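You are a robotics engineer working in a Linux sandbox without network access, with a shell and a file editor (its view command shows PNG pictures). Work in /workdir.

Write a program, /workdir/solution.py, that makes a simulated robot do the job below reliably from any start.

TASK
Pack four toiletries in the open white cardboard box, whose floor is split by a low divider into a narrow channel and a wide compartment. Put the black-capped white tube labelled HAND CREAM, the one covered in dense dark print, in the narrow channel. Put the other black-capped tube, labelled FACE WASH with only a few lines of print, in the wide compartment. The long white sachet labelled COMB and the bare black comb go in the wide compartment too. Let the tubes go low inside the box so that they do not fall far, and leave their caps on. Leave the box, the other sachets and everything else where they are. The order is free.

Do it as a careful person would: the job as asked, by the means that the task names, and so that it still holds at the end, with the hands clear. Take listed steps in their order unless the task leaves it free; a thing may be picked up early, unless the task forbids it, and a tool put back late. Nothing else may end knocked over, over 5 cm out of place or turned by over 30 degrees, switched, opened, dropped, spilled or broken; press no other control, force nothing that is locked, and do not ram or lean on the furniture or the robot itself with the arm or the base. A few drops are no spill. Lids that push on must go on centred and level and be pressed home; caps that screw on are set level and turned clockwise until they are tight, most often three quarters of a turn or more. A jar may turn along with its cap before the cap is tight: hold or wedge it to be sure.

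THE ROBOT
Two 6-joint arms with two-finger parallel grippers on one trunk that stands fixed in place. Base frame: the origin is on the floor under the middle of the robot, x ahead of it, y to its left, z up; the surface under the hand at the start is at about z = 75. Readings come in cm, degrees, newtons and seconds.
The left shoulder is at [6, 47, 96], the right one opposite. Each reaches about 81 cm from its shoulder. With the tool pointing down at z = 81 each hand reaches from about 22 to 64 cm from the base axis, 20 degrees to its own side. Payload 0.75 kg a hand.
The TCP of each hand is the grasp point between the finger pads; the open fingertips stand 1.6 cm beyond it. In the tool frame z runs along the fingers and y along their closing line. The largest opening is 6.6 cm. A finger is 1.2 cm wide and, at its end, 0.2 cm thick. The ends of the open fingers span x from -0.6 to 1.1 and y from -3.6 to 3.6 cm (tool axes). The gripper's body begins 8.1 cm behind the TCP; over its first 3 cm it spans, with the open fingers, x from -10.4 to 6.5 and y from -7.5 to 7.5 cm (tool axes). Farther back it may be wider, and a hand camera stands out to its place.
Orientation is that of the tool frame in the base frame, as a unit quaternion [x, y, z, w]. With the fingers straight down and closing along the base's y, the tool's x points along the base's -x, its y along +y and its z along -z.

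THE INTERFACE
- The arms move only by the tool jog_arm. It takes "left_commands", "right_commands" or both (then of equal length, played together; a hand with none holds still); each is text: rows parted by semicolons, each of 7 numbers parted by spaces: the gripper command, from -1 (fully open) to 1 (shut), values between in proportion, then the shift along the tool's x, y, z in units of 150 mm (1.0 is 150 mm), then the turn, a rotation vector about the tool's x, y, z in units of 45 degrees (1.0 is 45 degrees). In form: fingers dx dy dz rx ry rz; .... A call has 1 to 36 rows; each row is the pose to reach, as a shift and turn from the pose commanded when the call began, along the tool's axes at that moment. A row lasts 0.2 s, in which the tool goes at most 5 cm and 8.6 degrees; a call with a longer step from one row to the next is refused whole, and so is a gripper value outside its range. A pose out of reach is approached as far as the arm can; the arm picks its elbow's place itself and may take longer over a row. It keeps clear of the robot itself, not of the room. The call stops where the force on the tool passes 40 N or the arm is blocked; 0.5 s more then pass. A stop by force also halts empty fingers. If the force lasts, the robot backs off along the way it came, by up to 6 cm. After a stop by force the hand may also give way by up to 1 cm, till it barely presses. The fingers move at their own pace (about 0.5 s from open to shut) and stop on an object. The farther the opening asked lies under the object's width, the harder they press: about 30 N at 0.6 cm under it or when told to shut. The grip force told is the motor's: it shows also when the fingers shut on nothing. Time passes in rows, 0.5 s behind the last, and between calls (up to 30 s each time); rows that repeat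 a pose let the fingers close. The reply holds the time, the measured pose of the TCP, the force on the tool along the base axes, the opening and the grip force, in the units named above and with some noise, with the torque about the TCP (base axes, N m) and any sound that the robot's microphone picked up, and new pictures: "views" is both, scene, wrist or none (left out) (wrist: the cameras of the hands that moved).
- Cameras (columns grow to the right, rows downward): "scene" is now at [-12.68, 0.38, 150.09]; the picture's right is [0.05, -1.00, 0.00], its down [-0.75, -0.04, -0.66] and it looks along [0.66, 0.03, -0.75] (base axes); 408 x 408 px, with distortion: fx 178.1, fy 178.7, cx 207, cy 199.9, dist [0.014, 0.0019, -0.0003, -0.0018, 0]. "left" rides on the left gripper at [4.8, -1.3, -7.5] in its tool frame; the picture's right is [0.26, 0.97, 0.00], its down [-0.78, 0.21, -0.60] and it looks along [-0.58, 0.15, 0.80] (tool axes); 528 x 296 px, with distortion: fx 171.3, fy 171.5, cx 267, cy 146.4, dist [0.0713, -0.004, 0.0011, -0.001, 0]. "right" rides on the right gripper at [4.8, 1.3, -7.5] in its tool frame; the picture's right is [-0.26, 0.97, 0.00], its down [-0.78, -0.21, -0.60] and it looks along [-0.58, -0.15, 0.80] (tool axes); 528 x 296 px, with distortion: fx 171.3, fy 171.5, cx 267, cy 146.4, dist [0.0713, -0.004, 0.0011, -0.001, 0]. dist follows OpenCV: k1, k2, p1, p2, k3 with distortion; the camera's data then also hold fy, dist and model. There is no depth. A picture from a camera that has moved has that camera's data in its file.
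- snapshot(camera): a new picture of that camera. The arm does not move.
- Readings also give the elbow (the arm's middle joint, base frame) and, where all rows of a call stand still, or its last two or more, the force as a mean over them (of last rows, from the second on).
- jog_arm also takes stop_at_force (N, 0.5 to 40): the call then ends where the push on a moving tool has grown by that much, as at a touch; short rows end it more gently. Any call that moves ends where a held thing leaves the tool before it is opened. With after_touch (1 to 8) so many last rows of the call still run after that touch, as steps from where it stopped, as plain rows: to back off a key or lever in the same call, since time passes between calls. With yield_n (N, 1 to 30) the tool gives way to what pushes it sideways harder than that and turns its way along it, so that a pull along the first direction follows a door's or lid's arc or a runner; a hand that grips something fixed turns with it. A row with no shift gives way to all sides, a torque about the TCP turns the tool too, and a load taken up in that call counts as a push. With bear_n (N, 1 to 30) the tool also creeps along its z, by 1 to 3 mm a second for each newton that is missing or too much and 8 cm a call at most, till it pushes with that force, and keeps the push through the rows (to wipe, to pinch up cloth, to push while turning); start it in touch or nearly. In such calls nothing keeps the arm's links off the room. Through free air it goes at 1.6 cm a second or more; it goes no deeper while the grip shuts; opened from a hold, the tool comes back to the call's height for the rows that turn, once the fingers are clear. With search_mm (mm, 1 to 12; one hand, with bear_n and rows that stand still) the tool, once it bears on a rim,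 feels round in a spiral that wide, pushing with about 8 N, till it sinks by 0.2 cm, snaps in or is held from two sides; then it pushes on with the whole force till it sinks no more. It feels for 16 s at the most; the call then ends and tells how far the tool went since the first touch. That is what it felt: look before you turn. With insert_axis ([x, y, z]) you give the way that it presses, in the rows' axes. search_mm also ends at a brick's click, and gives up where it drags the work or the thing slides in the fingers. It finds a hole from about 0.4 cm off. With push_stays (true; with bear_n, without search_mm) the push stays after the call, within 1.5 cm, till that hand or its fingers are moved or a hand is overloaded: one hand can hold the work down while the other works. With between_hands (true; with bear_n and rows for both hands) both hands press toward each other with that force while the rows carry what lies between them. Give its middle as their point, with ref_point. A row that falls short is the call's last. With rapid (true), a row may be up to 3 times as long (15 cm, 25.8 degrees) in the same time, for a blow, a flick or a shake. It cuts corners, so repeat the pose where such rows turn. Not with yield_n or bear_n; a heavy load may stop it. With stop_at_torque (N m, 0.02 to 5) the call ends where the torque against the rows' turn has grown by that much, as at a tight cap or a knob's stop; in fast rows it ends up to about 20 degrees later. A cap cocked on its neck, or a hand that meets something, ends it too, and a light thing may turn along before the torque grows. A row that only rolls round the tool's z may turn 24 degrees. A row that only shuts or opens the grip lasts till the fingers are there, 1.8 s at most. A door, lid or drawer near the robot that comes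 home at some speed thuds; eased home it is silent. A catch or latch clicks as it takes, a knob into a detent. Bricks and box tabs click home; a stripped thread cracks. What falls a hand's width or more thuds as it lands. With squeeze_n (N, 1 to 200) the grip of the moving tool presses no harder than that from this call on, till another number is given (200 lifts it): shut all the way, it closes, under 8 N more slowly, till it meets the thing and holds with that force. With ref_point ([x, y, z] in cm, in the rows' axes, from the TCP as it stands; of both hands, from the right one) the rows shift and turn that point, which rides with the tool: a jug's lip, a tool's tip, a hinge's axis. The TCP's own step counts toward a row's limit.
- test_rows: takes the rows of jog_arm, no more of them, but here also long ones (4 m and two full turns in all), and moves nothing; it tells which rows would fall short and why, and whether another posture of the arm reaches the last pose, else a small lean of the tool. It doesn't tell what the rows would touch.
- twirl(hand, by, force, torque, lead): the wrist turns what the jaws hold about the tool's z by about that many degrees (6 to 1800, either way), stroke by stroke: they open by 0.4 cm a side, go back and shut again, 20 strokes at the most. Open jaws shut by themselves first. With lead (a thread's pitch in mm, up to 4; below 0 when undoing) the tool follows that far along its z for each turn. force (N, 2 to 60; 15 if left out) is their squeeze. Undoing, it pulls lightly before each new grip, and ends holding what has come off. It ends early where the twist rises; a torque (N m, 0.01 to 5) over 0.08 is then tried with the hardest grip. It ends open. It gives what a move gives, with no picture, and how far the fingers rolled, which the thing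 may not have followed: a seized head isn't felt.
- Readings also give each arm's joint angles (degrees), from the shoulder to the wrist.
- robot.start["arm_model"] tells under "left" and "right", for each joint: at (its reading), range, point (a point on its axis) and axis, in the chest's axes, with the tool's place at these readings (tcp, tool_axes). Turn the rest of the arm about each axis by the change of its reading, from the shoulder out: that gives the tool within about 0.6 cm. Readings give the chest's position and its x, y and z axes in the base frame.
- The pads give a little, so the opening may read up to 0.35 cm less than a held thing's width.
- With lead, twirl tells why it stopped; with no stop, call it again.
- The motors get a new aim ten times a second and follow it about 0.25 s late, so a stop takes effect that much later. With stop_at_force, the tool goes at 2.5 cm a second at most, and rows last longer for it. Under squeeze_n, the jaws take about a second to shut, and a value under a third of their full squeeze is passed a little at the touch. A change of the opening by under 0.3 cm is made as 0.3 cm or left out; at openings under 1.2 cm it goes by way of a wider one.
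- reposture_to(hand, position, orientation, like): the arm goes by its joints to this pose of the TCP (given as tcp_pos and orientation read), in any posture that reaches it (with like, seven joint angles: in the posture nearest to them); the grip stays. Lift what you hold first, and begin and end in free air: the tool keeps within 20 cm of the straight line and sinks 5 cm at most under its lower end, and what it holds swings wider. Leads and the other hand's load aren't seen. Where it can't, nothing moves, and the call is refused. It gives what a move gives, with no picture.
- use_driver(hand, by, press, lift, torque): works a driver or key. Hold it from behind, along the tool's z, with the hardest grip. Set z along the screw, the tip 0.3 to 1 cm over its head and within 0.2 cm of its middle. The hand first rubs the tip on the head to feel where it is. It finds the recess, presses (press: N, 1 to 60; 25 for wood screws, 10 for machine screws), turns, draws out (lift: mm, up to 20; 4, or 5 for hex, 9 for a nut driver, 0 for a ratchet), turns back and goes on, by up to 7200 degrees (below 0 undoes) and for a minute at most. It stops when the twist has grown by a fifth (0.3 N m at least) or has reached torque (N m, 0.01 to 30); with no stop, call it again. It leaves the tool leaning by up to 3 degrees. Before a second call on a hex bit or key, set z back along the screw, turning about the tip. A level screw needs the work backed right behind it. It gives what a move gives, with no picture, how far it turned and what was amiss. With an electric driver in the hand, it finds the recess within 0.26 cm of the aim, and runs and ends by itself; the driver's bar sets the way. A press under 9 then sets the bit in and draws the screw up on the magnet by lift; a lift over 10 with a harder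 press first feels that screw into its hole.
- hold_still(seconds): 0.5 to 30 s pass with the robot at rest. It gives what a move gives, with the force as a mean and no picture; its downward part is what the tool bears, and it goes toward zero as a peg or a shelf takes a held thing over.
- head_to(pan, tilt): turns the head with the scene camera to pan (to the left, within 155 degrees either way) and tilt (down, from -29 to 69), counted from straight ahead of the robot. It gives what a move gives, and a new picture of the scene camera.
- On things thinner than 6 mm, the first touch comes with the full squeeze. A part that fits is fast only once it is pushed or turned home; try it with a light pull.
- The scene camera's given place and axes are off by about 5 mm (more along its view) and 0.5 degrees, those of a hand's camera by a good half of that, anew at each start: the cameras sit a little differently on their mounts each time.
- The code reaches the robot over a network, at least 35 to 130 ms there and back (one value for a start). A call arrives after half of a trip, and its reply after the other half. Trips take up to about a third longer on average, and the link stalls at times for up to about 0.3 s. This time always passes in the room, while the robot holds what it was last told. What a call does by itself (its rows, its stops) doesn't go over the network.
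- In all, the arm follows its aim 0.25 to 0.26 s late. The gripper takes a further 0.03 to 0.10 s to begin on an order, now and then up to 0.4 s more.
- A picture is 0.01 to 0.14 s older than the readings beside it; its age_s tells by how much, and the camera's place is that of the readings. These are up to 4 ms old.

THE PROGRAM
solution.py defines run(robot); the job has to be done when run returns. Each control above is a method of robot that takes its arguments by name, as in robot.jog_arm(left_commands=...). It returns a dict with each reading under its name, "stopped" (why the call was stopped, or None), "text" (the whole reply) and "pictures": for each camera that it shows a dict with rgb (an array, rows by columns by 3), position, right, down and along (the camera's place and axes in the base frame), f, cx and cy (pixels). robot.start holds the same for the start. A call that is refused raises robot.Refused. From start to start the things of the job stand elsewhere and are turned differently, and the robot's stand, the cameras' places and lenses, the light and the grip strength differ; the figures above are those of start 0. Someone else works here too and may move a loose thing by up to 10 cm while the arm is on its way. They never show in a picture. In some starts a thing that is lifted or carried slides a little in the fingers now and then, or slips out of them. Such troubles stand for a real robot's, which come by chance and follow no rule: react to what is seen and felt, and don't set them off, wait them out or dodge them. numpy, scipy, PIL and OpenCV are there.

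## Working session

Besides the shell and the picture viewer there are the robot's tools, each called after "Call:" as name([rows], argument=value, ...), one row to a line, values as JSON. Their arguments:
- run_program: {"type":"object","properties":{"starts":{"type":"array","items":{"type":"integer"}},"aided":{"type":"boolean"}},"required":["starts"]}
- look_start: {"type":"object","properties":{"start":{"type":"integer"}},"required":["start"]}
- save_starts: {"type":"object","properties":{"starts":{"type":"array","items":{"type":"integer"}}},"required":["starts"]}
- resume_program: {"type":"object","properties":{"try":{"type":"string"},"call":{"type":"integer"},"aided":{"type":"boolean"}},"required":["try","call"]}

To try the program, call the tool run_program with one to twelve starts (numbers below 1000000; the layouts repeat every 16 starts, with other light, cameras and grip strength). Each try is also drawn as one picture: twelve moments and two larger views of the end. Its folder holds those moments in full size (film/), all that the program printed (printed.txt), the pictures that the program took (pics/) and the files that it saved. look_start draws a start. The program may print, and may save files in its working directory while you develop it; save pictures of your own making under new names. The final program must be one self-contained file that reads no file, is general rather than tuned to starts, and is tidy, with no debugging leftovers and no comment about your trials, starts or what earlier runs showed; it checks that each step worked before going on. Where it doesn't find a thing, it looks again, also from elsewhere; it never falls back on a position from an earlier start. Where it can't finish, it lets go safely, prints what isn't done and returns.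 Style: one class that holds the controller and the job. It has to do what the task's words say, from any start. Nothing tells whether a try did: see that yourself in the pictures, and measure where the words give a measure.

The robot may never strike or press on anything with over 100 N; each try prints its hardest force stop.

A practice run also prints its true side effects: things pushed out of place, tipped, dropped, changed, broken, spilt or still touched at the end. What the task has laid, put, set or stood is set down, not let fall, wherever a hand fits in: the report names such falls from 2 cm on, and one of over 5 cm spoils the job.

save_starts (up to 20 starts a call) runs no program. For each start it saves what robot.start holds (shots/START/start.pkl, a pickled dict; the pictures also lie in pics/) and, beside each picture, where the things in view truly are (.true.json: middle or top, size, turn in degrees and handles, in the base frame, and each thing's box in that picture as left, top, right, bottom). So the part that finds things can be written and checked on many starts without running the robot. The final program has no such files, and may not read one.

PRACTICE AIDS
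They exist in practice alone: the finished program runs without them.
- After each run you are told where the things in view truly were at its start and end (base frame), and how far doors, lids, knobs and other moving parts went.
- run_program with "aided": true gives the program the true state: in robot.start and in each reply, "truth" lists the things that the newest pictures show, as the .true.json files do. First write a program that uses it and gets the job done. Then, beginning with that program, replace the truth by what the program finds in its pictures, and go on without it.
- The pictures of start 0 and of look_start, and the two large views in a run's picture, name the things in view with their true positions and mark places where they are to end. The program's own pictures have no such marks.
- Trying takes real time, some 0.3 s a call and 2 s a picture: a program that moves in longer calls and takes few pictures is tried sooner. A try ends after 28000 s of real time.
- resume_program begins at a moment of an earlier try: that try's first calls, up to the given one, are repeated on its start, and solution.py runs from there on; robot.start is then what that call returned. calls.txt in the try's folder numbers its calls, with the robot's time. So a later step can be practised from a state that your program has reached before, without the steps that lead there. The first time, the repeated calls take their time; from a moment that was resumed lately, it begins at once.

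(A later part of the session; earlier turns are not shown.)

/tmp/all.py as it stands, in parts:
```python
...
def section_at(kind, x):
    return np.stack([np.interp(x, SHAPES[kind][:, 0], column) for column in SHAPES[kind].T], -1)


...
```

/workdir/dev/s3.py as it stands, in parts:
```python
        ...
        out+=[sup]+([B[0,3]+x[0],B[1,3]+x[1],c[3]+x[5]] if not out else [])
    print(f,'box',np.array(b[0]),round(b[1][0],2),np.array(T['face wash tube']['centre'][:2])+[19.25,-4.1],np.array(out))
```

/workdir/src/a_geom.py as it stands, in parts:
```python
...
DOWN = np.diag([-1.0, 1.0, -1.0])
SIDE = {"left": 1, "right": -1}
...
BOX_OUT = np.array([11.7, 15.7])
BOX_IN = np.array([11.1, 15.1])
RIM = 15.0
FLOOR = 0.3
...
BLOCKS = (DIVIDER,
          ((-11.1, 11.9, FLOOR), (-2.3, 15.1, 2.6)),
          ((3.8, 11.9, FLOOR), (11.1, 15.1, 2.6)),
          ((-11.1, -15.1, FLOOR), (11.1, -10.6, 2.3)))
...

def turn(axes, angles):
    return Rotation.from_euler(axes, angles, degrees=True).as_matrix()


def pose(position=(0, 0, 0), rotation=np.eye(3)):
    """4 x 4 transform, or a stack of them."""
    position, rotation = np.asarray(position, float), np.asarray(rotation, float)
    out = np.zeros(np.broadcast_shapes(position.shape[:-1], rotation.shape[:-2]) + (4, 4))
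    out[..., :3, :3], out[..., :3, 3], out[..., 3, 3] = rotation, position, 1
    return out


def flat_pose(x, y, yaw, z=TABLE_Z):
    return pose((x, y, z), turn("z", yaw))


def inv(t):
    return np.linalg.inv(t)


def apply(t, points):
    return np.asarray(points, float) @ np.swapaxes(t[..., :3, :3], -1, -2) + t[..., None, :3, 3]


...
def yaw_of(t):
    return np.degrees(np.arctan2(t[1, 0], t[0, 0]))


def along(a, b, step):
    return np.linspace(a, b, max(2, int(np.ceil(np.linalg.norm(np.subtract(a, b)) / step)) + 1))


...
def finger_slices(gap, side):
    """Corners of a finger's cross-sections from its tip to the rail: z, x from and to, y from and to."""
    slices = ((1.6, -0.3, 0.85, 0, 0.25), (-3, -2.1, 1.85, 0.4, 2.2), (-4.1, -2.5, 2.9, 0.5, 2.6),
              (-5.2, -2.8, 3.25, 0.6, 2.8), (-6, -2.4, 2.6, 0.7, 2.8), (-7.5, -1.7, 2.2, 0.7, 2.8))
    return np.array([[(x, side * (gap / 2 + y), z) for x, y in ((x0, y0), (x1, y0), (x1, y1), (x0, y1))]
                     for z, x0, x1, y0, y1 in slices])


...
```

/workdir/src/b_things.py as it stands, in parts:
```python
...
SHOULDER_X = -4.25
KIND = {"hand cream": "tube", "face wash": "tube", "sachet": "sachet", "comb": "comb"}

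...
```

```bash
cd /workdir && python3 - <<'E'
s=open('src/a_geom.py').read()
s=s.replace('''def turn(axes, angles):
    return Rotation.from_euler(axes, angles, degrees=True).as_matrix()
''','''def turn(axes, *angles):
    """Product of turns about the named axes; arrays of angles give a stack."""
    out = np.eye(3)
    for axis, angle in zip(axes, angles):
        i, j, k = np.roll((0, 1, 2), -"xyz".index(axis))
        c, s = np.cos(np.radians(angle)), np.sin(np.radians(angle))
        step = np.zeros(np.shape(c) + (3, 3))
        step[..., i, i], step[..., j, j], step[..., k, k], step[..., j, k], step[..., k, j] = 1, c, c, -s, s
        out = out @ step
    return out


def vector(x, y, z):
    return np.stack(np.broadcast_arrays(x, y, z), -1).astype(float)


def excess(x):
    return np.maximum(x, 0)
''')
s=s.replace('return pose((x, y, z), turn("z", yaw))','return pose(vector(x, y, z), turn("z", yaw))')
s=s.replace('''def inv(t):
    return np.linalg.inv(t)
''','''def inv(t):
    back = np.swapaxes(t[..., :3, :3], -1, -2)
    return pose(-(back @ t[..., :3, 3:])[..., 0], back)
''')
s=s.replace("np.degrees(np.arctan2(t[1, 0], t[0, 0]))","np.degrees(np.arctan2(t[..., 1, 0], t[..., 0, 0]))")
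open('src/a_geom.py','w').write(s)
E
cat > src/c_arm.py <<'E'


# ---------------------------------------------------------------- the arms

UPPER_ARM = np.array([5.955, 0, 30.0])
FOREARM = 30.0
WRIST_TO_TCP = 19.98
REACH = 60.0
WRIST_TO_TOOL = np.array([[0, 0, 1.0], [0, 1, 0], [-1, 0, 0]])
JOINT_LOW = np.array([-150, -90, 20, -115, 12, -166])
JOINT_HIGH = np.array([150, 65, 170, 115, 114, 166])
DECK_X, DECK_Z = 17.5, 83.5
OPEN = 6.6


def shoulder(hand):
    return np.array([6.0, 47.0 * SIDE[hand], 96.0])


def forward(hand, q):
    """The tool's pose at these joint angles."""
    s, q = SIDE[hand], np.moveaxis(q, -1, 0)
    upper = turn("zy", -s * q[0], q[1])
    fore = upper @ turn("y", q[2] - 90)
    tool = fore @ turn("xyx", -s * q[3], q[4], -s * q[5]) @ WRIST_TO_TOOL
    return pose(shoulder(hand) + upper @ UPPER_ARM + FOREARM * fore[..., 0] + WRIST_TO_TCP * tool[..., 2], tool)


def wrist_of(hand, tool):
    """The wrist as seen from the shoulder."""
    return tool[..., :3, 3] - WRIST_TO_TCP * tool[..., :3, 2] - shoulder(hand)


def joints(hand, tool):
    """The joint angles for this pose of the tool, elbow up and wrist bent down."""
    s, w = SIDE[hand], wrist_of(hand, tool)
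    a, b, d = np.linalg.norm(UPPER_ARM), FOREARM, np.linalg.norm(w, axis=-1)
    crook = np.arctan2(UPPER_ARM[0], UPPER_ARM[2])
    at_shoulder = np.arccos(np.clip((a * a + d * d - b * b) / (2 * a * d), -1, 1))
    at_elbow = np.arccos(np.clip((a * a + b * b - d * d) / (2 * a * b), -1, 1))
    heading, lean, bend = np.degrees([np.arctan2(w[..., 1], w[..., 0]), np.arccos(w[..., 2] / d) - crook - at_shoulder,
                                      np.pi + crook - at_elbow])
    m = np.swapaxes(turn("zy", heading, lean + bend - 90), -1, -2) @ tool[..., :3, :3] @ WRIST_TO_TOOL.T
    twist, flex, roll = np.degrees([np.arctan2(m[..., 1, 0], -m[..., 2, 0]), np.arccos(np.clip(m[..., 0, 0], -1, 1)),
                                    np.arctan2(m[..., 0, 1], m[..., 0, 2])])
    return np.stack([-s * heading, lean, bend, -s * twist, flex, -s * roll], -1)


def strain(hand, tool):
    """How far a pose lies beyond what the arm can do, about in cm."""
    q = joints(hand, tool)
    return (excess(np.linalg.norm(wrist_of(hand, tool), axis=-1) - REACH - 1e-6)
            + 0.2 * (excess(JOINT_LOW - q) + excess(q - JOINT_HIGH)).sum(-1))


def raised(hand, tool, height):
    """The pose so much higher, drawn toward the shoulder as far as reach demands."""
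    tool = pose(tool[..., :3, 3] + vector(0, 0, height), tool[..., :3, :3])
    w = wrist_of(hand, tool)
    radius = np.linalg.norm(w[..., :2], axis=-1)
    tool[..., :2, 3] -= w[..., :2] * excess(1 - np.sqrt(excess(REACH ** 2 - w[..., 2] ** 2)) / radius)[..., None]
    return tool


def wire_box(low, high, step=1.2):
    corners = np.array(list(itertools.product(*zip(low, high))), float)
    return np.vstack([along(corners[i], corners[j], step) for i in range(8) for j in range(i) if i ^ j in (1, 2, 4)])


def finger_points(gap):
    lines = [along(a, b, 0.9)[:-1] for side in (-1, 1) for corner in finger_slices(gap, side).swapaxes(0, 1)
             for a, b in zip(corner, corner[1:])]
    return np.vstack(lines)


def body_points(hand):
    """Rail, both camera housings, motor and wrist, in the tool's frame."""
    y = -1.3 * SIDE[hand]
    return np.unique(np.vstack([
        wire_box((-1.7, -7.5, -10.4), (2.2, 7.5, -7.5), 1.5), wire_box((4.5, y - 0.9, -9.4), (6.5, y + 0.9, -7.3), 2.5),
        wire_box((-10.4, -3, -13.9), (-6, 3, -9.9), 2.5), wire_box((-6, -3, -13), (-3.4, 3, -12), 3),
        wire_box((-3.4, -2.6, -17), (2, 2.6, -10), 2), wire_box((-3, -3, -23), (3, 3, -17), 2)]), axis=0)


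BODY = {hand: body_points(hand) for hand in SIDE}


# ---------------------------------------------------------------- room to move

def corner_distance(aside, above):
    return np.hypot(excess(aside), excess(above)) + np.minimum(np.maximum(aside, above), 0)


def clearance(hand, tool, points, box):
    """Least distance of points of the tool, and of the forearm, from the box's walls and the robot's deck."""
    local = inv(box) @ tool
    inside = np.all(np.abs(local[..., :2, 3]) < BOX_IN, -1)[..., None]

    def from_walls(p):
        u, v = np.abs(p[..., 0]), np.abs(p[..., 1])
        aside = np.where(inside, np.minimum(BOX_IN[0] - u, BOX_IN[1] - v), np.maximum(u - BOX_OUT[0], v - BOX_OUT[1]))
        return corner_distance(aside, p[..., 2] - RIM).min(-1)

    q = joints(hand, tool)
    elbow = shoulder(hand) + turn("zy", -SIDE[hand] * q[..., 0], q[..., 1]) @ UPPER_ARM
    forearm = np.linspace(shoulder(hand) + wrist_of(hand, tool), elbow, 10, axis=-2)
    world = apply(tool, points)
    return np.minimum.reduce([from_walls(apply(local, points)), from_walls(apply(inv(box), forearm)) - 3,
                              corner_distance(world[..., 0] - DECK_X, world[..., 2] - DECK_Z).min(-1) - 0.5])


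def solid_distance(points, solids):
    """Least distance of points from solids, each a pose with its low and high corner."""
    least = np.full(points.shape[:-2], 9.0)
    for frame, low, high in solids:
        out = np.abs(apply(inv(frame), points) - np.add(low, high) / 2) - np.subtract(high, low) / 2
        least = np.minimum(least, corner_distance(np.maximum(out[..., 0], out[..., 1]), out[..., 2]).min(-1))
    return least


def crowding(distance, wanted):
    """Cost of having less room than wanted; it grows steeply below half of that."""
    return excess(1 - distance / wanted) ** 2 + 5 * excess(wanted / 2 - distance)
E
cat > src/d_plan.py <<'E'


# ---------------------------------------------------------------- planning

GRIP_RANGE = {"tube": (-3.2, 3.4), "sachet": (-5.0, 5.0), "comb": (-7.5, 7.5)}
BALANCE = {"tube": (-1.3, 0, 0.98), "sachet": (0, 0, 0.45), "comb": (-0.3, 0.1, 0.2)}
MAX_PITCH = 42
TIP_X, TIP_Z = (-0.3, 0.85), 1.6
# Each compartment's floor, from its low to its high corner.
NARROW = np.array([(-11.1, 8.15), (11.1, 11.9)])
WIDE = np.array([(-11.1, -10.6), (11.1, 4.3)])
COMPARTMENT = {"hand cream": NARROW, "face wash": WIDE, "sachet": WIDE, "comb": WIDE}


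def minimise(cost, low, high, start=None, size=48, rounds=50):
    """Differential evolution; cost takes one array for each parameter."""
    rng = np.random.default_rng(0)
    crowd = rng.uniform(low, high, (5 * size, len(low)))
    if start is not None:
        crowd[:size] = np.clip(start + 0.1 * (crowd[:size] - crowd.mean(0)), low, high)
    costs = cost(*crowd.T)
    keep = np.argsort(costs)[:size]
    crowd, costs = crowd[keep], costs[keep]
    for _ in range(rounds):
        leader = crowd[np.argsort(costs)[rng.integers(size // 6, size=size)]]
        step = rng.uniform(0.3, 0.9, (size, 1)) * (leader - crowd + rng.permutation(crowd) - rng.permutation(crowd))
        trial = np.clip(crowd + step * (rng.random(crowd.shape) < 0.85), low, high)
        trial_costs = cost(*trial.T)
        better = trial_costs < costs
        crowd[better], costs[better] = trial[better], trial_costs[better]
    return float(costs.min()), crowd[np.argmin(costs)]


def width_at(kind, spot):
    return 2 * section_at(kind, spot)[..., 3]


def grip_pose(kind, spot, pitch, flip):
    """The tool in a thing's frame: fingertips on the surface, pads on either side of the spot."""
    rotation = turn("zy", 180 * flip, -pitch) @ DOWN
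    section = section_at(kind, spot)
    height = np.max([-rotation[..., 2, :] @ (x, 0, TIP_Z) for x in TIP_X], 0)
    pad = np.mean(TIP_X) * rotation[..., 0]
    pad += rotation[..., 2] * ((section[..., 2] - height - pad[..., 2]) / rotation[..., 2, 2])[..., None]
    return pose(vector(spot - pad[..., 0], section[..., 1], height), rotation)


def grip_cost(kind, spot, pitch):
    taper = np.abs(width_at(kind, spot + 0.9) - width_at(kind, spot - 0.9)) if kind == "comb" else 0
    return 0.4 * (pitch / MAX_PITCH) ** 2 + 0.012 * (spot - BALANCE[kind][0]) ** 2 + 3 * taper


def pick_gap(kind):
    return min(OPEN, 2 * SHAPES[kind][:, 3].max() + 1.5)


def pick_cost(hand, kind, tool, box, solids):
    """Cost of coming down to this pose with open fingers."""
    fingers = finger_points(pick_gap(kind))
    points = np.vstack([fingers[::2], BODY[hand]])
    steps = np.array([tool, raised(hand, tool, 6), raised(hand, tool, 13)])
    return (10 * strain(hand, steps).max(0) + 2 * crowding(clearance(hand, steps, points, box).min(0), 1.2)
            + crowding(solid_distance(apply(tool, fingers[fingers[:, 2] > -2]), solids), 0.6))


def lay_pose(kind, box, solids, u, v, yaw, slope, roll, lift):
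    """A thing over a place of the box's floor, lift above first touch; also the height of what it touches."""
    thing = box @ pose(vector(u, v, 0), turn("zyx", yaw, slope, roll))
    points = apply(thing, HULLS[kind])
    ground = np.full(points.shape[:-1], box[2, 3] + FLOOR)
    for frame, low, high in solids:
        out = np.abs(apply(inv(frame), points) - np.add(low, high) / 2) - np.subtract(high, low) / 2
        ground = np.maximum(ground, frame[2, 3] + high[2] - 2 * excess(out[..., :2].max(-1)))
    thing[..., 2, 3] += (ground - points[..., 2]).max(-1) + lift
    return thing, ground.max(-1) - box[2, 3] - FLOOR


def lay_cost(hand, name, grip, box, solids, *place):
    """Cost of letting go there: mostly how far the thing's middle has still to fall."""
    kind = KIND[name]
    thing, pile = lay_pose(kind, box, solids, *place)
    tool = thing @ grip
    fingers = finger_points(min(OPEN, width_at(kind, GRIP_RANGE[kind][1]) + 0.6))
    body = np.vstack([fingers[::2], BODY[hand]])
    load = apply(inv(grip), HULLS[kind])
    steps = np.array([tool, *(raised(hand, tool, height) for height in (5, 10, 15))])
    room = np.minimum(clearance(hand, steps[:3], body, box).min(0), clearance(hand, steps, load, box).min(0))
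    blocks = [(box, *block) for block in BLOCKS]
    tips = apply(tool, fingers[fingers[:, 2] > -2])
    fall = apply(thing, [BALANCE[kind]])[..., 0, 2] - BALANCE[kind][2] - box[2, 3] - FLOOR
    lying = apply(flat_pose(*place[:3], FLOOR), HULLS[kind])
    low, high = COMPARTMENT[name]
    if COMPARTMENT[name] is NARROW:
        fit = (0.5 * excess(0.4 - solid_distance(apply(box, lying), blocks))
               + 2 * excess(0.25 - solid_distance(apply(thing, HULLS[kind]), blocks)))
    else:
        fit = crowding(np.minimum(lying[..., :2] - low, high - lying[..., :2]).min((-2, -1)), 0.9)
    return (fall + 0.1 * fall ** 2 + 0.5 * pile + fit + 10 * strain(hand, steps).max(0) + 2 * crowding(room, 1.2)
            + 3 * excess(0.3 - solid_distance(tips, blocks + solids)) + 3 * excess(box[2, 3] + FLOOR - tips[..., 2].min(-1)))


def lay_bounds(name, yaw):
    """Limits of the place, turn, slope, roll and lift of a thing that points about along yaw."""
    (u0, v0), (u1, v1) = COMPARTMENT[name]
    if COMPARTMENT[name] is NARROW:
        return (u0, (v0 + v1) / 2 - 0.1, yaw - 1, -60, -35, 0), (u1, (v0 + v1) / 2 + 0.1, yaw + 1, 60, 35, 2)
    return (u0, v0, yaw - 90, -45, -30, 0), (u1, v1, yaw + 90, 45, 30, 2)


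def plan_packing(hand, name, thing, box, solids, packed):
    """The cheapest grip and place, as (cost, grip, place); with thing None, any grip may be had."""
    kind, (first, last) = KIND[name], GRIP_RANGE[KIND[name]]
    plans = []
    for flip, yaw in itertools.product((0, 1), (0, 180)):
        def cost(spot, pitch, *place):
            grip = grip_pose(kind, spot, pitch, flip)
            total = grip_cost(kind, spot, pitch) + lay_cost(hand, name, grip, box, packed, *place)
            return total if thing is None else total + pick_cost(hand, kind, thing @ grip, box, solids)

        low, high = lay_bounds(name, yaw)
        total, best = minimise(cost, (first, -MAX_PITCH, *low), (last, MAX_PITCH, *high))
        plans.append((total, (*best[:2], flip), best[2:]))
    return min(plans, key=lambda plan: plan[0])
E
cat > dev/p1.py <<'E'
import sys,json,time; sys.path.insert(0,'dev')
import numpy as np, lib
G=lib.load('d'); np.set_printoptions(precision=1,suppress=True,linewidth=200)
NM={'hand cream':'hand cream tube','face wash':'face wash tube','sachet':'comb sachet','comb':'comb'}
def solid(n,T): return (T,G.HULLS[G.KIND[n]].min(0),G.HULLS[G.KIND[n]].max(0))
for s in map(int,sys.argv[1:]):
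    T={t['name']:t for t in json.load(open(f'shots/{s}/pics/000_scene.true.json'))['things']}
    P={n:G.flat_pose(*T[m]['centre'][:2],T[m]['yaw']+90+(180 if n=='face wash' else 0)) for n,m in NM.items()}
    box=G.flat_pose(*(P['face wash'][:2,3]+[19.25,-4.1]),-3); packed=[]
    print('layout',s,box[:2,3])
    for n in list(NM):
        me=P.pop(n); sol=[solid(k,v) for k,v in P.items()]; res=[]
        for h in G.SIDE:
            t0=time.time()
            c,g,pl=G.plan_packing(h,n,me,box,sol,packed); k=G.KIND[n]
            th,pile=G.lay_pose(k,box,packed,*pl); gp=G.grip_pose(k,*g); tool=th@gp
            fall=G.apply(th,[G.BALANCE[k]])[0,2]-G.BALANCE[k][2]-75.3
            if c<12: print('  %-10s %-5s cost %.2f pick %.2f fall %.1f pile %.1f'%(n,h,c,G.pick_cost(h,k,me@gp,box,sol),fall,pile),np.array(g),pl,'tcp',(G.inv(box)@tool)[:3,3],'q',G.joints(h,tool).round(),'%.1fs'%(time.time()-t0))
            res.append((c,pl))
        pl=min(res,key=lambda r:r[0])[1]
        packed.append(solid(n,G.lay_pose(k,box,packed,*pl[:3],0,0,0)[0]))
E
python3 dev/p1.py 0 1 3 6 12
```

```text
layout 0 [56.2  5. ]
  hand cream left  cost 2.31 pick 0.00 fall 1.6 pile -0.0 [3.4 3.7 0. ] [ -2.4  10.1   1.  -22.   20.5   0. ] tcp [0.4 9.6 5.3] q [ 43.  61.  45. -34.  72.  54.] 1.7s
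  face wash  left  cost 0.13 pick 0.00 fall 0.0 pile -0.0 [-0.6 22.6  1. ] [ -0.9  -1.2 150.4  -0.3   0.    0.1] tcp [-0.5 -1.4  2.1] q [42. 64. 42. -5. 52. 12.] 1.6s
  face wash  right cost 9.46 pick 8.38 fall 0.4 pile -0.0 [ 3.4 36.7  1. ] [  3.9  -2.7 240.8  -6.5  18.1   0. ] tcp [ 1.6 -5.6  3. ] q [ 44.  64.  43. -11.  39. -14.] 1.5s
  sachet     left  cost 3.32 pick 0.00 fall 1.8 pile 2.2 [ 2.  19.7  1. ] [  1.6   0.2 180.8  -9.8  15.9   0. ] tcp [-0.2  0.6  4.2] q [38. 64. 37.  7. 62. 37.] 1.6s
  sachet     right cost 3.41 pick 0.00 fall 1.7 pile 2.2 [-3.4 24.7  1. ] [ -1.7  -4.3 199.4  13.3  -5.9   0. ] tcp [ 0.8 -3.6  4.4] q [ 47.  65.  41. -22.  40.  44.] 1.6s
  comb       right cost 4.46 pick 0.00 fall 2.1 pile 2.9 [ 4.3 26.5  0. ] [ -1.5  -3.9  34.  -13.6   8.6   0. ] tcp [ 1.4 -2.3  5.1] q [44. 64. 42. -2. 33. 15.] 1.7s
layout 1 [56.2 10. ]
  hand cream left  cost 2.31 pick 0.00 fall 1.6 pile -0.0 [3.4 2.9 0. ] [ -2.5  10.1   1.  -22.   20.6   0. ] tcp [0.3 9.6 5.3] q [ 39.  53.  61. -35.  63.  56.] 1.7s
  face wash  left  cost 0.04 pick 0.00 fall -0.1 pile -0.0 [ 0.6 16.9  1. ] [  1.1  -0.9 159.5  -1.9  -0.    0. ] tcp [ 0.7 -0.7  2.1] q [38. 63. 43. -4. 60. 16.] 1.6s
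  sachet     left  cost 3.15 pick 0.00 fall 1.5 pile 2.2 [ 4. 22.  0.] [ -1.4  -5.5  -9.5 -12.3   5.2   0. ] tcp [ 1.8 -6.2  4.4] q [ 46.  65.  40. -29.  52.  47.] 1.6s
  sachet     right cost 8.76 pick 0.00 fall 4.7 pile 2.2 [ 4.8 20.1  0. ] [ -1.9  -2.6  15.7 -32.3  21.7   0. ] tcp [ 1.2 -2.4  9. ] q [ 49.  65.  41. -30.  21.  57.] 1.7s
  comb       left  cost 3.54 pick 0.00 fall 1.8 pile 2.2 [ 1.6 29.7  1. ] [  1.    2.1 183.7 -11.2   9.9   0. ] tcp [-0.9  2.3  4.3] q [36. 49. 67. -6. 44. 44.] 1.7s
  comb       right cost 11.44 pick 0.00 fall 5.6 pile 2.6 [-5.9 32.9  1. ] [ -2.3  -3.8 212.1  23.6 -12.    0.5] tcp [ 1.5 -2.   9.5] q [ 48.  65.  41. -20.  18.  37.] 1.7s
layout 3 [61.2  0. ]
  hand cream left  cost 6.18 pick 0.00 fall 3.7 pile -0.0 [ 3.4 -5.1  0. ] [  0.1   9.9   0.2 -59.2  16.4   0.1] tcp [0.7 9.5 9.6] q [ 46.  65.  39. -58.  60.  77.] 1.7s
  face wash  left  cost 2.82 pick 0.00 fall 2.3 pile -0.0 [0.5 4.4 0. ] [  0.6   1.2  -3.7 -30.6 -28.6   0. ] tcp [0.5 2.  5.1] q [36. 64. 44. 19. 30. 10.] 1.6s
  face wash  right cost 1.96 pick 0.00 fall 1.3 pile -0.0 [ 0.  36.9  1. ] [  0.1  -2.1 196.5  -3.5 -21.5   1.1] tcp [ 0.  -2.8  3.4] q [38. 65. 44.  4. 33. 30.] 1.6s
  sachet     left  cost 5.81 pick 0.00 fall 3.3 pile 2.2 [-2.5 19.   1. ] [ -2.    0.5 181.7   9.4  30.    1. ] tcp [-0.   1.4  5.5] q [38. 65. 40. 11. 35. 32.] 1.7s
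  sachet     right cost 3.99 pick 0.00 fall 2.0 pile 2.2 [ 2.4 31.7  0. ] [-1.4 -3.5 18.3 -3.5 12.1  0. ] tcp [ 0.3 -3.3  4.2] q [39. 65. 41. -7. 38. 31.] 1.7s
  comb       right cost 6.26 pick 0.00 fall 3.2 pile 2.9 [-1.9 39.5  1. ] [  0.3  -3.4 209.8   0.7  -0.1   0.2] tcp [ 1.3 -3.2  5.3] q [ 40.  65.  40. -15.  36.  22.] 1.7s
layout 6 [56.2 -5. ]
  hand cream left  cost 6.64 pick 0.02 fall 3.9 pile -0.0 [ 3.4 35.2  1. ] [ -3.4  10.   -0.3 -54.4   3.1   0.5] tcp [-2.6  9.9  9.8] q [  46.   63.   28.  -15.   77. -134.] 1.8s
  hand cream right cost 5.59 pick 0.01 fall 3.6 pile -0.0 [-3.2 -7.4  1. ] [ -3.   10.1 179.   31.  -35.    0. ] tcp [-0.7  9.1  6.4] q [43. 65. 38. 15. 39. 27.] 1.8s
  face wash  left  cost 2.40 pick 0.02 fall 1.9 pile -0.0 [0.7 6.4 0. ] [  0.3   0.6  -0.2 -25.4 -29.8   0. ] tcp [0.5 1.4 4.7] q [44. 64. 44.  8. 29. 30.] 1.6s
  face wash  right cost 0.00 pick 0.00 fall -0.0 pile -0.0 [-0.3 -1.6  0. ] [ -3.   -5.9 -18.9  -2.8   0.8   0. ] tcp [-3.1 -5.9  2. ] q [38. 64. 39. -1. 76. 60.] 1.8s
  sachet     left  cost 4.33 pick 0.00 fall 2.9 pile 0.0 [-1.4 26.2  1. ] [ -0.6  -0.6 167.7  10.3  30.    0.6] tcp [0.3 0.1 5. ] q [44. 65. 44. 16. 26. 21.] 1.8s
  sachet     right cost 1.70 pick 0.00 fall 0.8 pile 1.0 [ 0.4 33.5  1. ] [  1.4   0.4 176.2  -5.5  -8.1   0.1] tcp [0.6 0.2 2.9] q [ 45.  63.  44. -22.  51.  65.] 1.8s
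  comb       right cost 1.97 pick 0.00 fall 1.1 pile 1.3 [ 1.2 16.9  1. ] [  0.9  -2.4 152.9  -5.7 -13.1   0. ] tcp [-0.3 -2.2  3.3] q [41. 62. 42. -8. 60. 76.] 1.8s
layout 12 [66.2 15. ]
  hand cream left  cost 2.32 pick 0.00 fall 1.6 pile -0.0 [3.4 9.5 0. ] [ -2.2  10.1   1.  -22.   21.    0. ] tcp [0.4 9.6 5.3] q [ 30.  65.  39. -38.  63.  44.] 1.9s
  face wash  left  cost 0.65 pick 0.00 fall 0.4 pile -0.0 [-0.9 28.2  1. ] [ -0.2  -0.2 174.3   1.4  10.    0.4] tcp [0.5 0.1 2.5] q [28. 65. 42. -2. 42. 23.] 1.7s
  sachet     left  cost 4.08 pick 0.00 fall 2.2 pile 2.2 [-1.  33.2  1. ] [  0.6   0.1 176.4   0.4   1.6   0. ] tcp [1.  0.1 4.3] q [ 31.  65.  40. -17.  45.  34.] 1.6s
```

```bash
cd /workdir && python3 - <<'E'
s=open('src/d_plan.py').read()
s=s.replace('''        fit = crowding(np.minimum(lying[..., :2] - low, high - lying[..., :2]).min((-2, -1)), 0.9)
    return (fall + 0.1 * fall ** 2 + 0.5 * pile + fit''','''        fit = crowding(np.minimum(lying[..., :2] - low, high - lying[..., :2]).min((-2, -1)), 0.9)
        if kind != "tube":
            fit = fit + 0.2 * np.minimum(lying[..., 1].max(-1) - low[1], high[1] - lying[..., 1].min(-1)) - 0.2 * width_at(kind, 5)
    return (fall + 0.2 * excess(fall - pile) ** 2 - 0.3 * pile + fit''')
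s=s.replace('{"hand cream": NARROW, "face wash": WIDE, "sachet": WIDE, "comb": WIDE}','{"hand cream": NARROW, "sachet": WIDE, "comb": WIDE, "face wash": WIDE}')
open('src/d_plan.py','w').write(s)
s=open('src/c_arm.py').read()
s=s.replace("[150, 65, 170","[150, 67, 170")
open('src/c_arm.py','w').write(s)
E
sed -i "s/^NM=.*/NM={'hand cream':'hand cream tube','sachet':'comb sachet','comb':'comb','face wash':'face wash tube'}/; s/if c<12/if c<7/" dev/p1.py; (python3 dev/p1.py 0 1 2 3 5 > /tmp/a & python3 dev/p1.py 6 9 11 12 14 > /tmp/b; wait; cat /tmp/a /tmp/b)
```

```text
layout 0 [56.2  5. ]
  hand cream left  cost 2.58 pick 0.00 fall 1.6 pile -0.0 [3.4 5.9 0. ] [ -1.6  10.1   1.  -22.   20.7   0. ] tcp [1.1 9.6 5.3] q [ 43.  61.  45. -36.  71.  55.] 1.8s
  sachet     left  cost 0.68 pick 0.00 fall 0.1 pile -0.0 [-0.3 20.2  1. ] [ -0.4  -0.4 177.8   1.4   1.7   0. ] tcp [-0.3 -0.3  2.2] q [ 44.  67.  36. -14.  60.  44.] 1.7s
  sachet     right cost 2.46 pick 0.00 fall 1.2 pile -0.0 [-1.9 21.6  1. ] [ -1.4  -2.3 179.2   3.7 -23.9   0. ] tcp [ 0.2 -3.   3.3] q [45. 67. 38. -6. 41. 57.] 1.7s
  comb       right cost 2.03 pick 0.00 fall 1.0 pile 0.7 [ 1.3 24.9  0. ] [-0.8 -2.2  4.  -2.2 23.6  0. ] tcp [ 0.1 -2.9  2.9] q [45. 66. 40. -5. 38. 52.] 1.8s
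  face wash  left  cost 0.56 pick 0.00 fall 0.5 pile 1.1 [ 2.5 28.7  1. ] [  1.   -3.9 142.   -9.1   3.5   0. ] tcp [-0.9 -2.3  3.3] q [41. 67. 33.  4. 60. -0.] 1.8s
  face wash  right cost 3.22 pick 1.78 fall 1.2 pile 1.1 [ 3.4 35.2  1. ] [  3.7  -2.9 170.  -13.3 -29.5   0.2] tcp [ 0.3 -3.2  4.3] q [ 46.  66.  37. -11.  44.  78.] 1.7s
layout 1 [56.2 10. ]
  hand cream left  cost 2.55 pick 0.00 fall 1.6 pile -0.0 [ 3.4 -5.5  0. ] [ -1.6  10.1   1.  -21.7  21.    0. ] tcp [1.3 9.6 5.3] q [ 36.  60.  44. -27.  77.  46.] 1.9s
  sachet     left  cost 0.41 pick 0.00 fall 0.0 pile -0.0 [0.6 7.8 1. ] [ -1.4  -0.3 180.1  -0.9   0.1   0. ] tcp [-1.9 -0.2  2. ] q [39. 65. 37. -4. 72. 37.] 1.7s
  comb       left  cost 1.06 pick 0.00 fall 0.3 pile -0.0 [ 0.9 28.8  1. ] [  1.2  -8.  179.3  -1.7   8.3   0. ] tcp [-0.2 -7.7  2.4] q [ 46.  64.  43. -16.  48.  52.] 1.7s
  face wash  left  cost 0.20 pick 0.00 fall 0.2 pile 0.7 [ 1.7 20.6  1. ] [  0.7  -5.8 197.   -3.7  10.9   0.1] tcp [-1.  -6.   2.5] q [ 44.  65.  38. -10.  59.  64.] 1.8s
layout 2 [61.2 10. ]
  hand cream left  cost 2.57 pick 0.00 fall 1.6 pile -0.0 [3.4 4.1 0. ] [ -2.4  10.1   1.  -22.   20.5   0. ] tcp [0.4 9.6 5.3] q [ 36.  63.  41. -34.  69.  47.] 1.8s
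  sachet     left  cost 0.76 pick 0.00 fall 0.1 pile -0.0 [-0.8 26.   1. ] [ -0.1  -0.6 178.9   1.6   1.4   0. ] tcp [ 0.4 -0.6  2.2] q [ 38.  67.  37. -18.  53.  42.] 1.6s
  face wash  left  cost 0.66 pick 0.00 fall 0.6 pile 0.7 [ -1.1 -38.1   0. ] [  1.2  -3.3 113.   -3.9 -12.2   0. ] tcp [ 1.1 -3.9  2.3] q [ 33.  66.  42.  19.  40. 127.] 1.8s
layout 3 [61.2  0. ]
  hand cream left  cost 6.39 pick 0.00 fall 3.3 pile -0.0 [3.4 0.7 0. ] [ -0.6  10.    0.1 -51.1  17.3   0. ] tcp [0.5 9.5 8.8] q [ 46.  67.  36. -56.  62.  72.] 1.7s
  sachet     left  cost 5.04 pick 0.00 fall 2.7 pile -0.0 [-2.5 21.9  1. ] [ -1.2   0.1 176.4  11.8  28.5   0.2] tcp [0.7 0.8 5.1] q [38. 67. 38. 11. 32. 27.] 1.8s
  sachet     right cost 2.60 pick 0.00 fall 1.2 pile -0.0 [ 2.2 23.9  0. ] [-1.8 -2.2  2.2 -3.7 24.   0. ] tcp [ 0.  -2.9  3.3] q [39. 67. 39. -1. 38. 44.] 1.6s
  comb       right cost 2.87 pick 0.00 fall 1.2 pile 0.7 [ 1.9 29.4  0. ] [-0.8 -4.1  8.8 -3.4 12.1  0.3] tcp [ 0.5 -4.3  3.4] q [ 40.  67.  37. -13.  43.  44.] 1.7s
  face wash  left  cost 1.81 pick 0.00 fall 1.7 pile 1.1 [ 3.4 17.1  0. ] [ -2.1   0.2 -16.1 -22.6 -21.2   0. ] tcp [0.4 0.2 5.4] q [38. 67. 38. 14. 31.  9.] 1.7s
  face wash  right cost 1.42 pick 0.00 fall 1.4 pile 1.1 [ 3.4 -6.9  0. ] [ -2.9  -0.9 -32.7 -18.8  29.8   0. ] tcp [-0.7 -3.2  4.9] q [39. 67. 33. -2. 48. 69.] 1.7s
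layout 5 [61.2  5. ]
  hand cream left  cost 2.83 pick 0.00 fall 1.6 pile -0.0 [ 3.2 12.4  0. ] [ -2.2  10.1   1.  -22.1  18.9   0. ] tcp [0.2 9.5 5.3] q [ 41.  66.  38. -40.  66.  54.] 1.8s
  sachet     left  cost 2.06 pick 0.00 fall 1.0 pile -0.0 [-1.2 25.8  1. ] [ -0.5  -1.3 176.4   2.6  18.9   0.2] tcp [ 0.3 -0.7  3.1] q [38. 67. 38.  1. 41. 35.] 1.6s
  face wash  left  cost 0.88 pick 0.00 fall 1.0 pile 1.1 [-0.5 24.8  1. ] [ -0.3   0.  163.9   3.5  12.1   0.2] tcp [0.1 0.3 3.1] q [36. 67. 36.  3. 46. 18.] 1.7s
layout 6 [56.2 -5. ]
  hand cream right cost 4.83 pick 0.00 fall 2.7 pile -0.0 [ 1.6 19.1  0. ] [  1.8  10.   -0.4 -19.3  32.3   1.3] tcp [2.7 9.1 5.6] q [ 45.  67.  40. -13.  24.  58.] 1.8s
  sachet     left  cost 4.83 pick 0.00 fall 2.6 pile -0.0 [-1.6 21.1  1. ] [ -0.8  -0.  176.2  10.9  25.9   0.3] tcp [0.2 0.7 4.8] q [45. 67. 38. -0. 35. 41.] 1.7s
  sachet     right cost 0.36 pick 0.00 fall 0.0 pile -0.0 [0.7 5.2 1. ] [ -0.7  -6.3 180.   -0.3   0.4   0.1] tcp [-1.2 -6.3  2. ] q [37. 66. 36. -4. 75. 41.] 1.6s
  comb       right cost 0.78 pick 0.00 fall 0.3 pile -0.0 [ 1.2 17.4  1. ] [  0.9   1.6 180.2   0.6 -10.9   0.2] tcp [-0.6  1.2  2.4] q [43. 66. 37. -6. 57. 50.] 1.7s
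  face wash  left  cost 1.55 pick 0.00 fall 1.2 pile 0.3 [ 3.4 15.5  0. ] [ -2.8   1.1 -11.4 -15.6 -26.    0. ] tcp [0.1 1.3 4.4] q [43. 67. 39. 13. 36. 20.] 1.7s
  face wash  right cost 0.16 pick 0.00 fall 0.2 pile 0.7 [ 1.9 10.9  0. ] [-2.3 -0.3 19.6 -4.9  9.8  0. ] tcp [-0.5  0.   2.5] q [39. 65. 39.  3. 58. 22.] 1.6s
layout 9 [56.2  0. ]
  hand cream left  cost 2.70 pick 0.00 fall 1.6 pile -0.0 [ 3.4 12.3  0. ] [ -2.4  10.1   1.  -21.6  19.6   0. ] tcp [0.2 9.6 5.3] q [ 47.  67.  36. -40.  72.  58.] 1.9s
  sachet     left  cost 1.90 pick 0.00 fall 1.0 pile -0.0 [-0.7 23.8  1. ] [ -0.1  -1.2 180.    2.5  18.    0.2] tcp [ 0.2 -0.6  3. ] q [45. 67. 38. -7. 45. 49.] 1.8s
  sachet     right cost 0.52 pick 0.00 fall 0.0 pile -0.0 [ 0.1 21.1  0. ] [-0.5 -6.1 -0.3  0.1 -0.   0.1] tcp [-0.6 -6.1  2.1] q [ 44.  67.  36. -17.  64.  54.] 1.7s
  comb       right cost 1.17 pick 0.00 fall 0.6 pile -0.0 [ 1.1 23.6  0. ] [-0.5  1.4  2.  -2.1 20.   0.2] tcp [0.1 0.8 2.6] q [45. 67. 38. -8. 44. 54.] 1.7s
  face wash  left  cost 0.75 pick 0.00 fall 0.7 pile 0.7 [ 2.9 20.   0. ] [ -2.7  -0.1 -21.7  -7.6 -11.8   0. ] tcp [-0.2 -0.6  3.3] q [43. 67. 36.  3. 47. 18.] 1.6s
  face wash  right cost 0.42 pick 0.00 fall 0.4 pile 0.7 [-0.8 31.9  1. ] [ -1.8  -3.2 -88.3  -4.    2.5   0. ] tcp [-1.9 -2.4  2.6] q [ 37.  67.  37.  24.  59. -62.] 1.7s
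layout 11 [56.2 10. ]
  hand cream left  cost 2.55 pick 0.00 fall 1.6 pile -0.0 [ 3.4 -5.5  0. ] [ -1.6  10.1   1.  -21.7  21.    0. ] tcp [1.3 9.6 5.3] q [ 36.  60.  44. -27.  77.  46.] 1.9s
  sachet     left  cost 0.42 pick 0.00 fall 0.0 pile -0.0 [-0.4 10.7  1. ] [ -1.   -0.3 180.    0.3   0.    0.1] tcp [-0.6 -0.3  2. ] q [39. 65. 38. -7. 68. 38.] 1.7s
  face wash  left  cost 0.08 pick 0.00 fall 0.3 pile 1.1 [-0.8 23.5  1. ] [-2.3 -3.1 89.3 -6.4 -0.4  0. ] tcp [-2.4 -4.   2.4] q [ 36.  67.  34.  15.  70. -62.] 1.8s
layout 12 [66.2 15. ]
  hand cream left  cost 2.59 pick 0.00 fall 1.6 pile -0.0 [3.4 9.8 0. ] [ -2.1  10.1   1.  -21.9  20.9   0. ] tcp [0.5 9.5 5.3] q [ 30.  65.  39. -38.  62.  44.] 1.9s
  sachet     left  cost 1.34 pick 0.00 fall 0.6 pile -0.0 [-0.2 23.2  1. ] [  0.3  -1.1 179.7   3.8   9.9   0. ] tcp [ 0.1 -0.8  2.7] q [30. 67. 37. -5. 48. 30.] 1.7s
  face wash  left  cost 0.95 pick 0.00 fall 0.8 pile 1.1 [ 2.4 38.   1. ] [  2.6  -3.  153.1  -6.9   1.    0.1] tcp [ 0.3 -1.8  3.3] q [29. 66. 38.  2. 45. -2.] 1.8s
layout 14 [61.2 15. ]
  hand cream left  cost 2.55 pick 0.00 fall 1.6 pile -0.0 [ 3.4 -5.   0. ] [ -1.6  10.1   1.  -21.7  20.9   0. ] tcp [1.3 9.6 5.3] q [ 30.  65.  34. -27.  78.  38.] 1.8s
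  sachet     left  cost 0.47 pick 0.00 fall 0.0 pile -0.0 [-1.  12.7  0. ] [-0.2 -0.2  1.   0.9  0.5  0. ] tcp [-1.2 -0.2  2.1] q [33. 67. 34. -7. 69. 33.] 1.7s
  face wash  left  cost 0.29 pick 0.00 fall 0.3 pile 0.7 [ 1.2 25.1  1. ] [  1.7  -3.4 146.4  -5.  -13.6   0. ] tcp [ 0.5 -3.1  2.6] q [ 36.  64.  41. -15.  55.   2.] 1.7s
```

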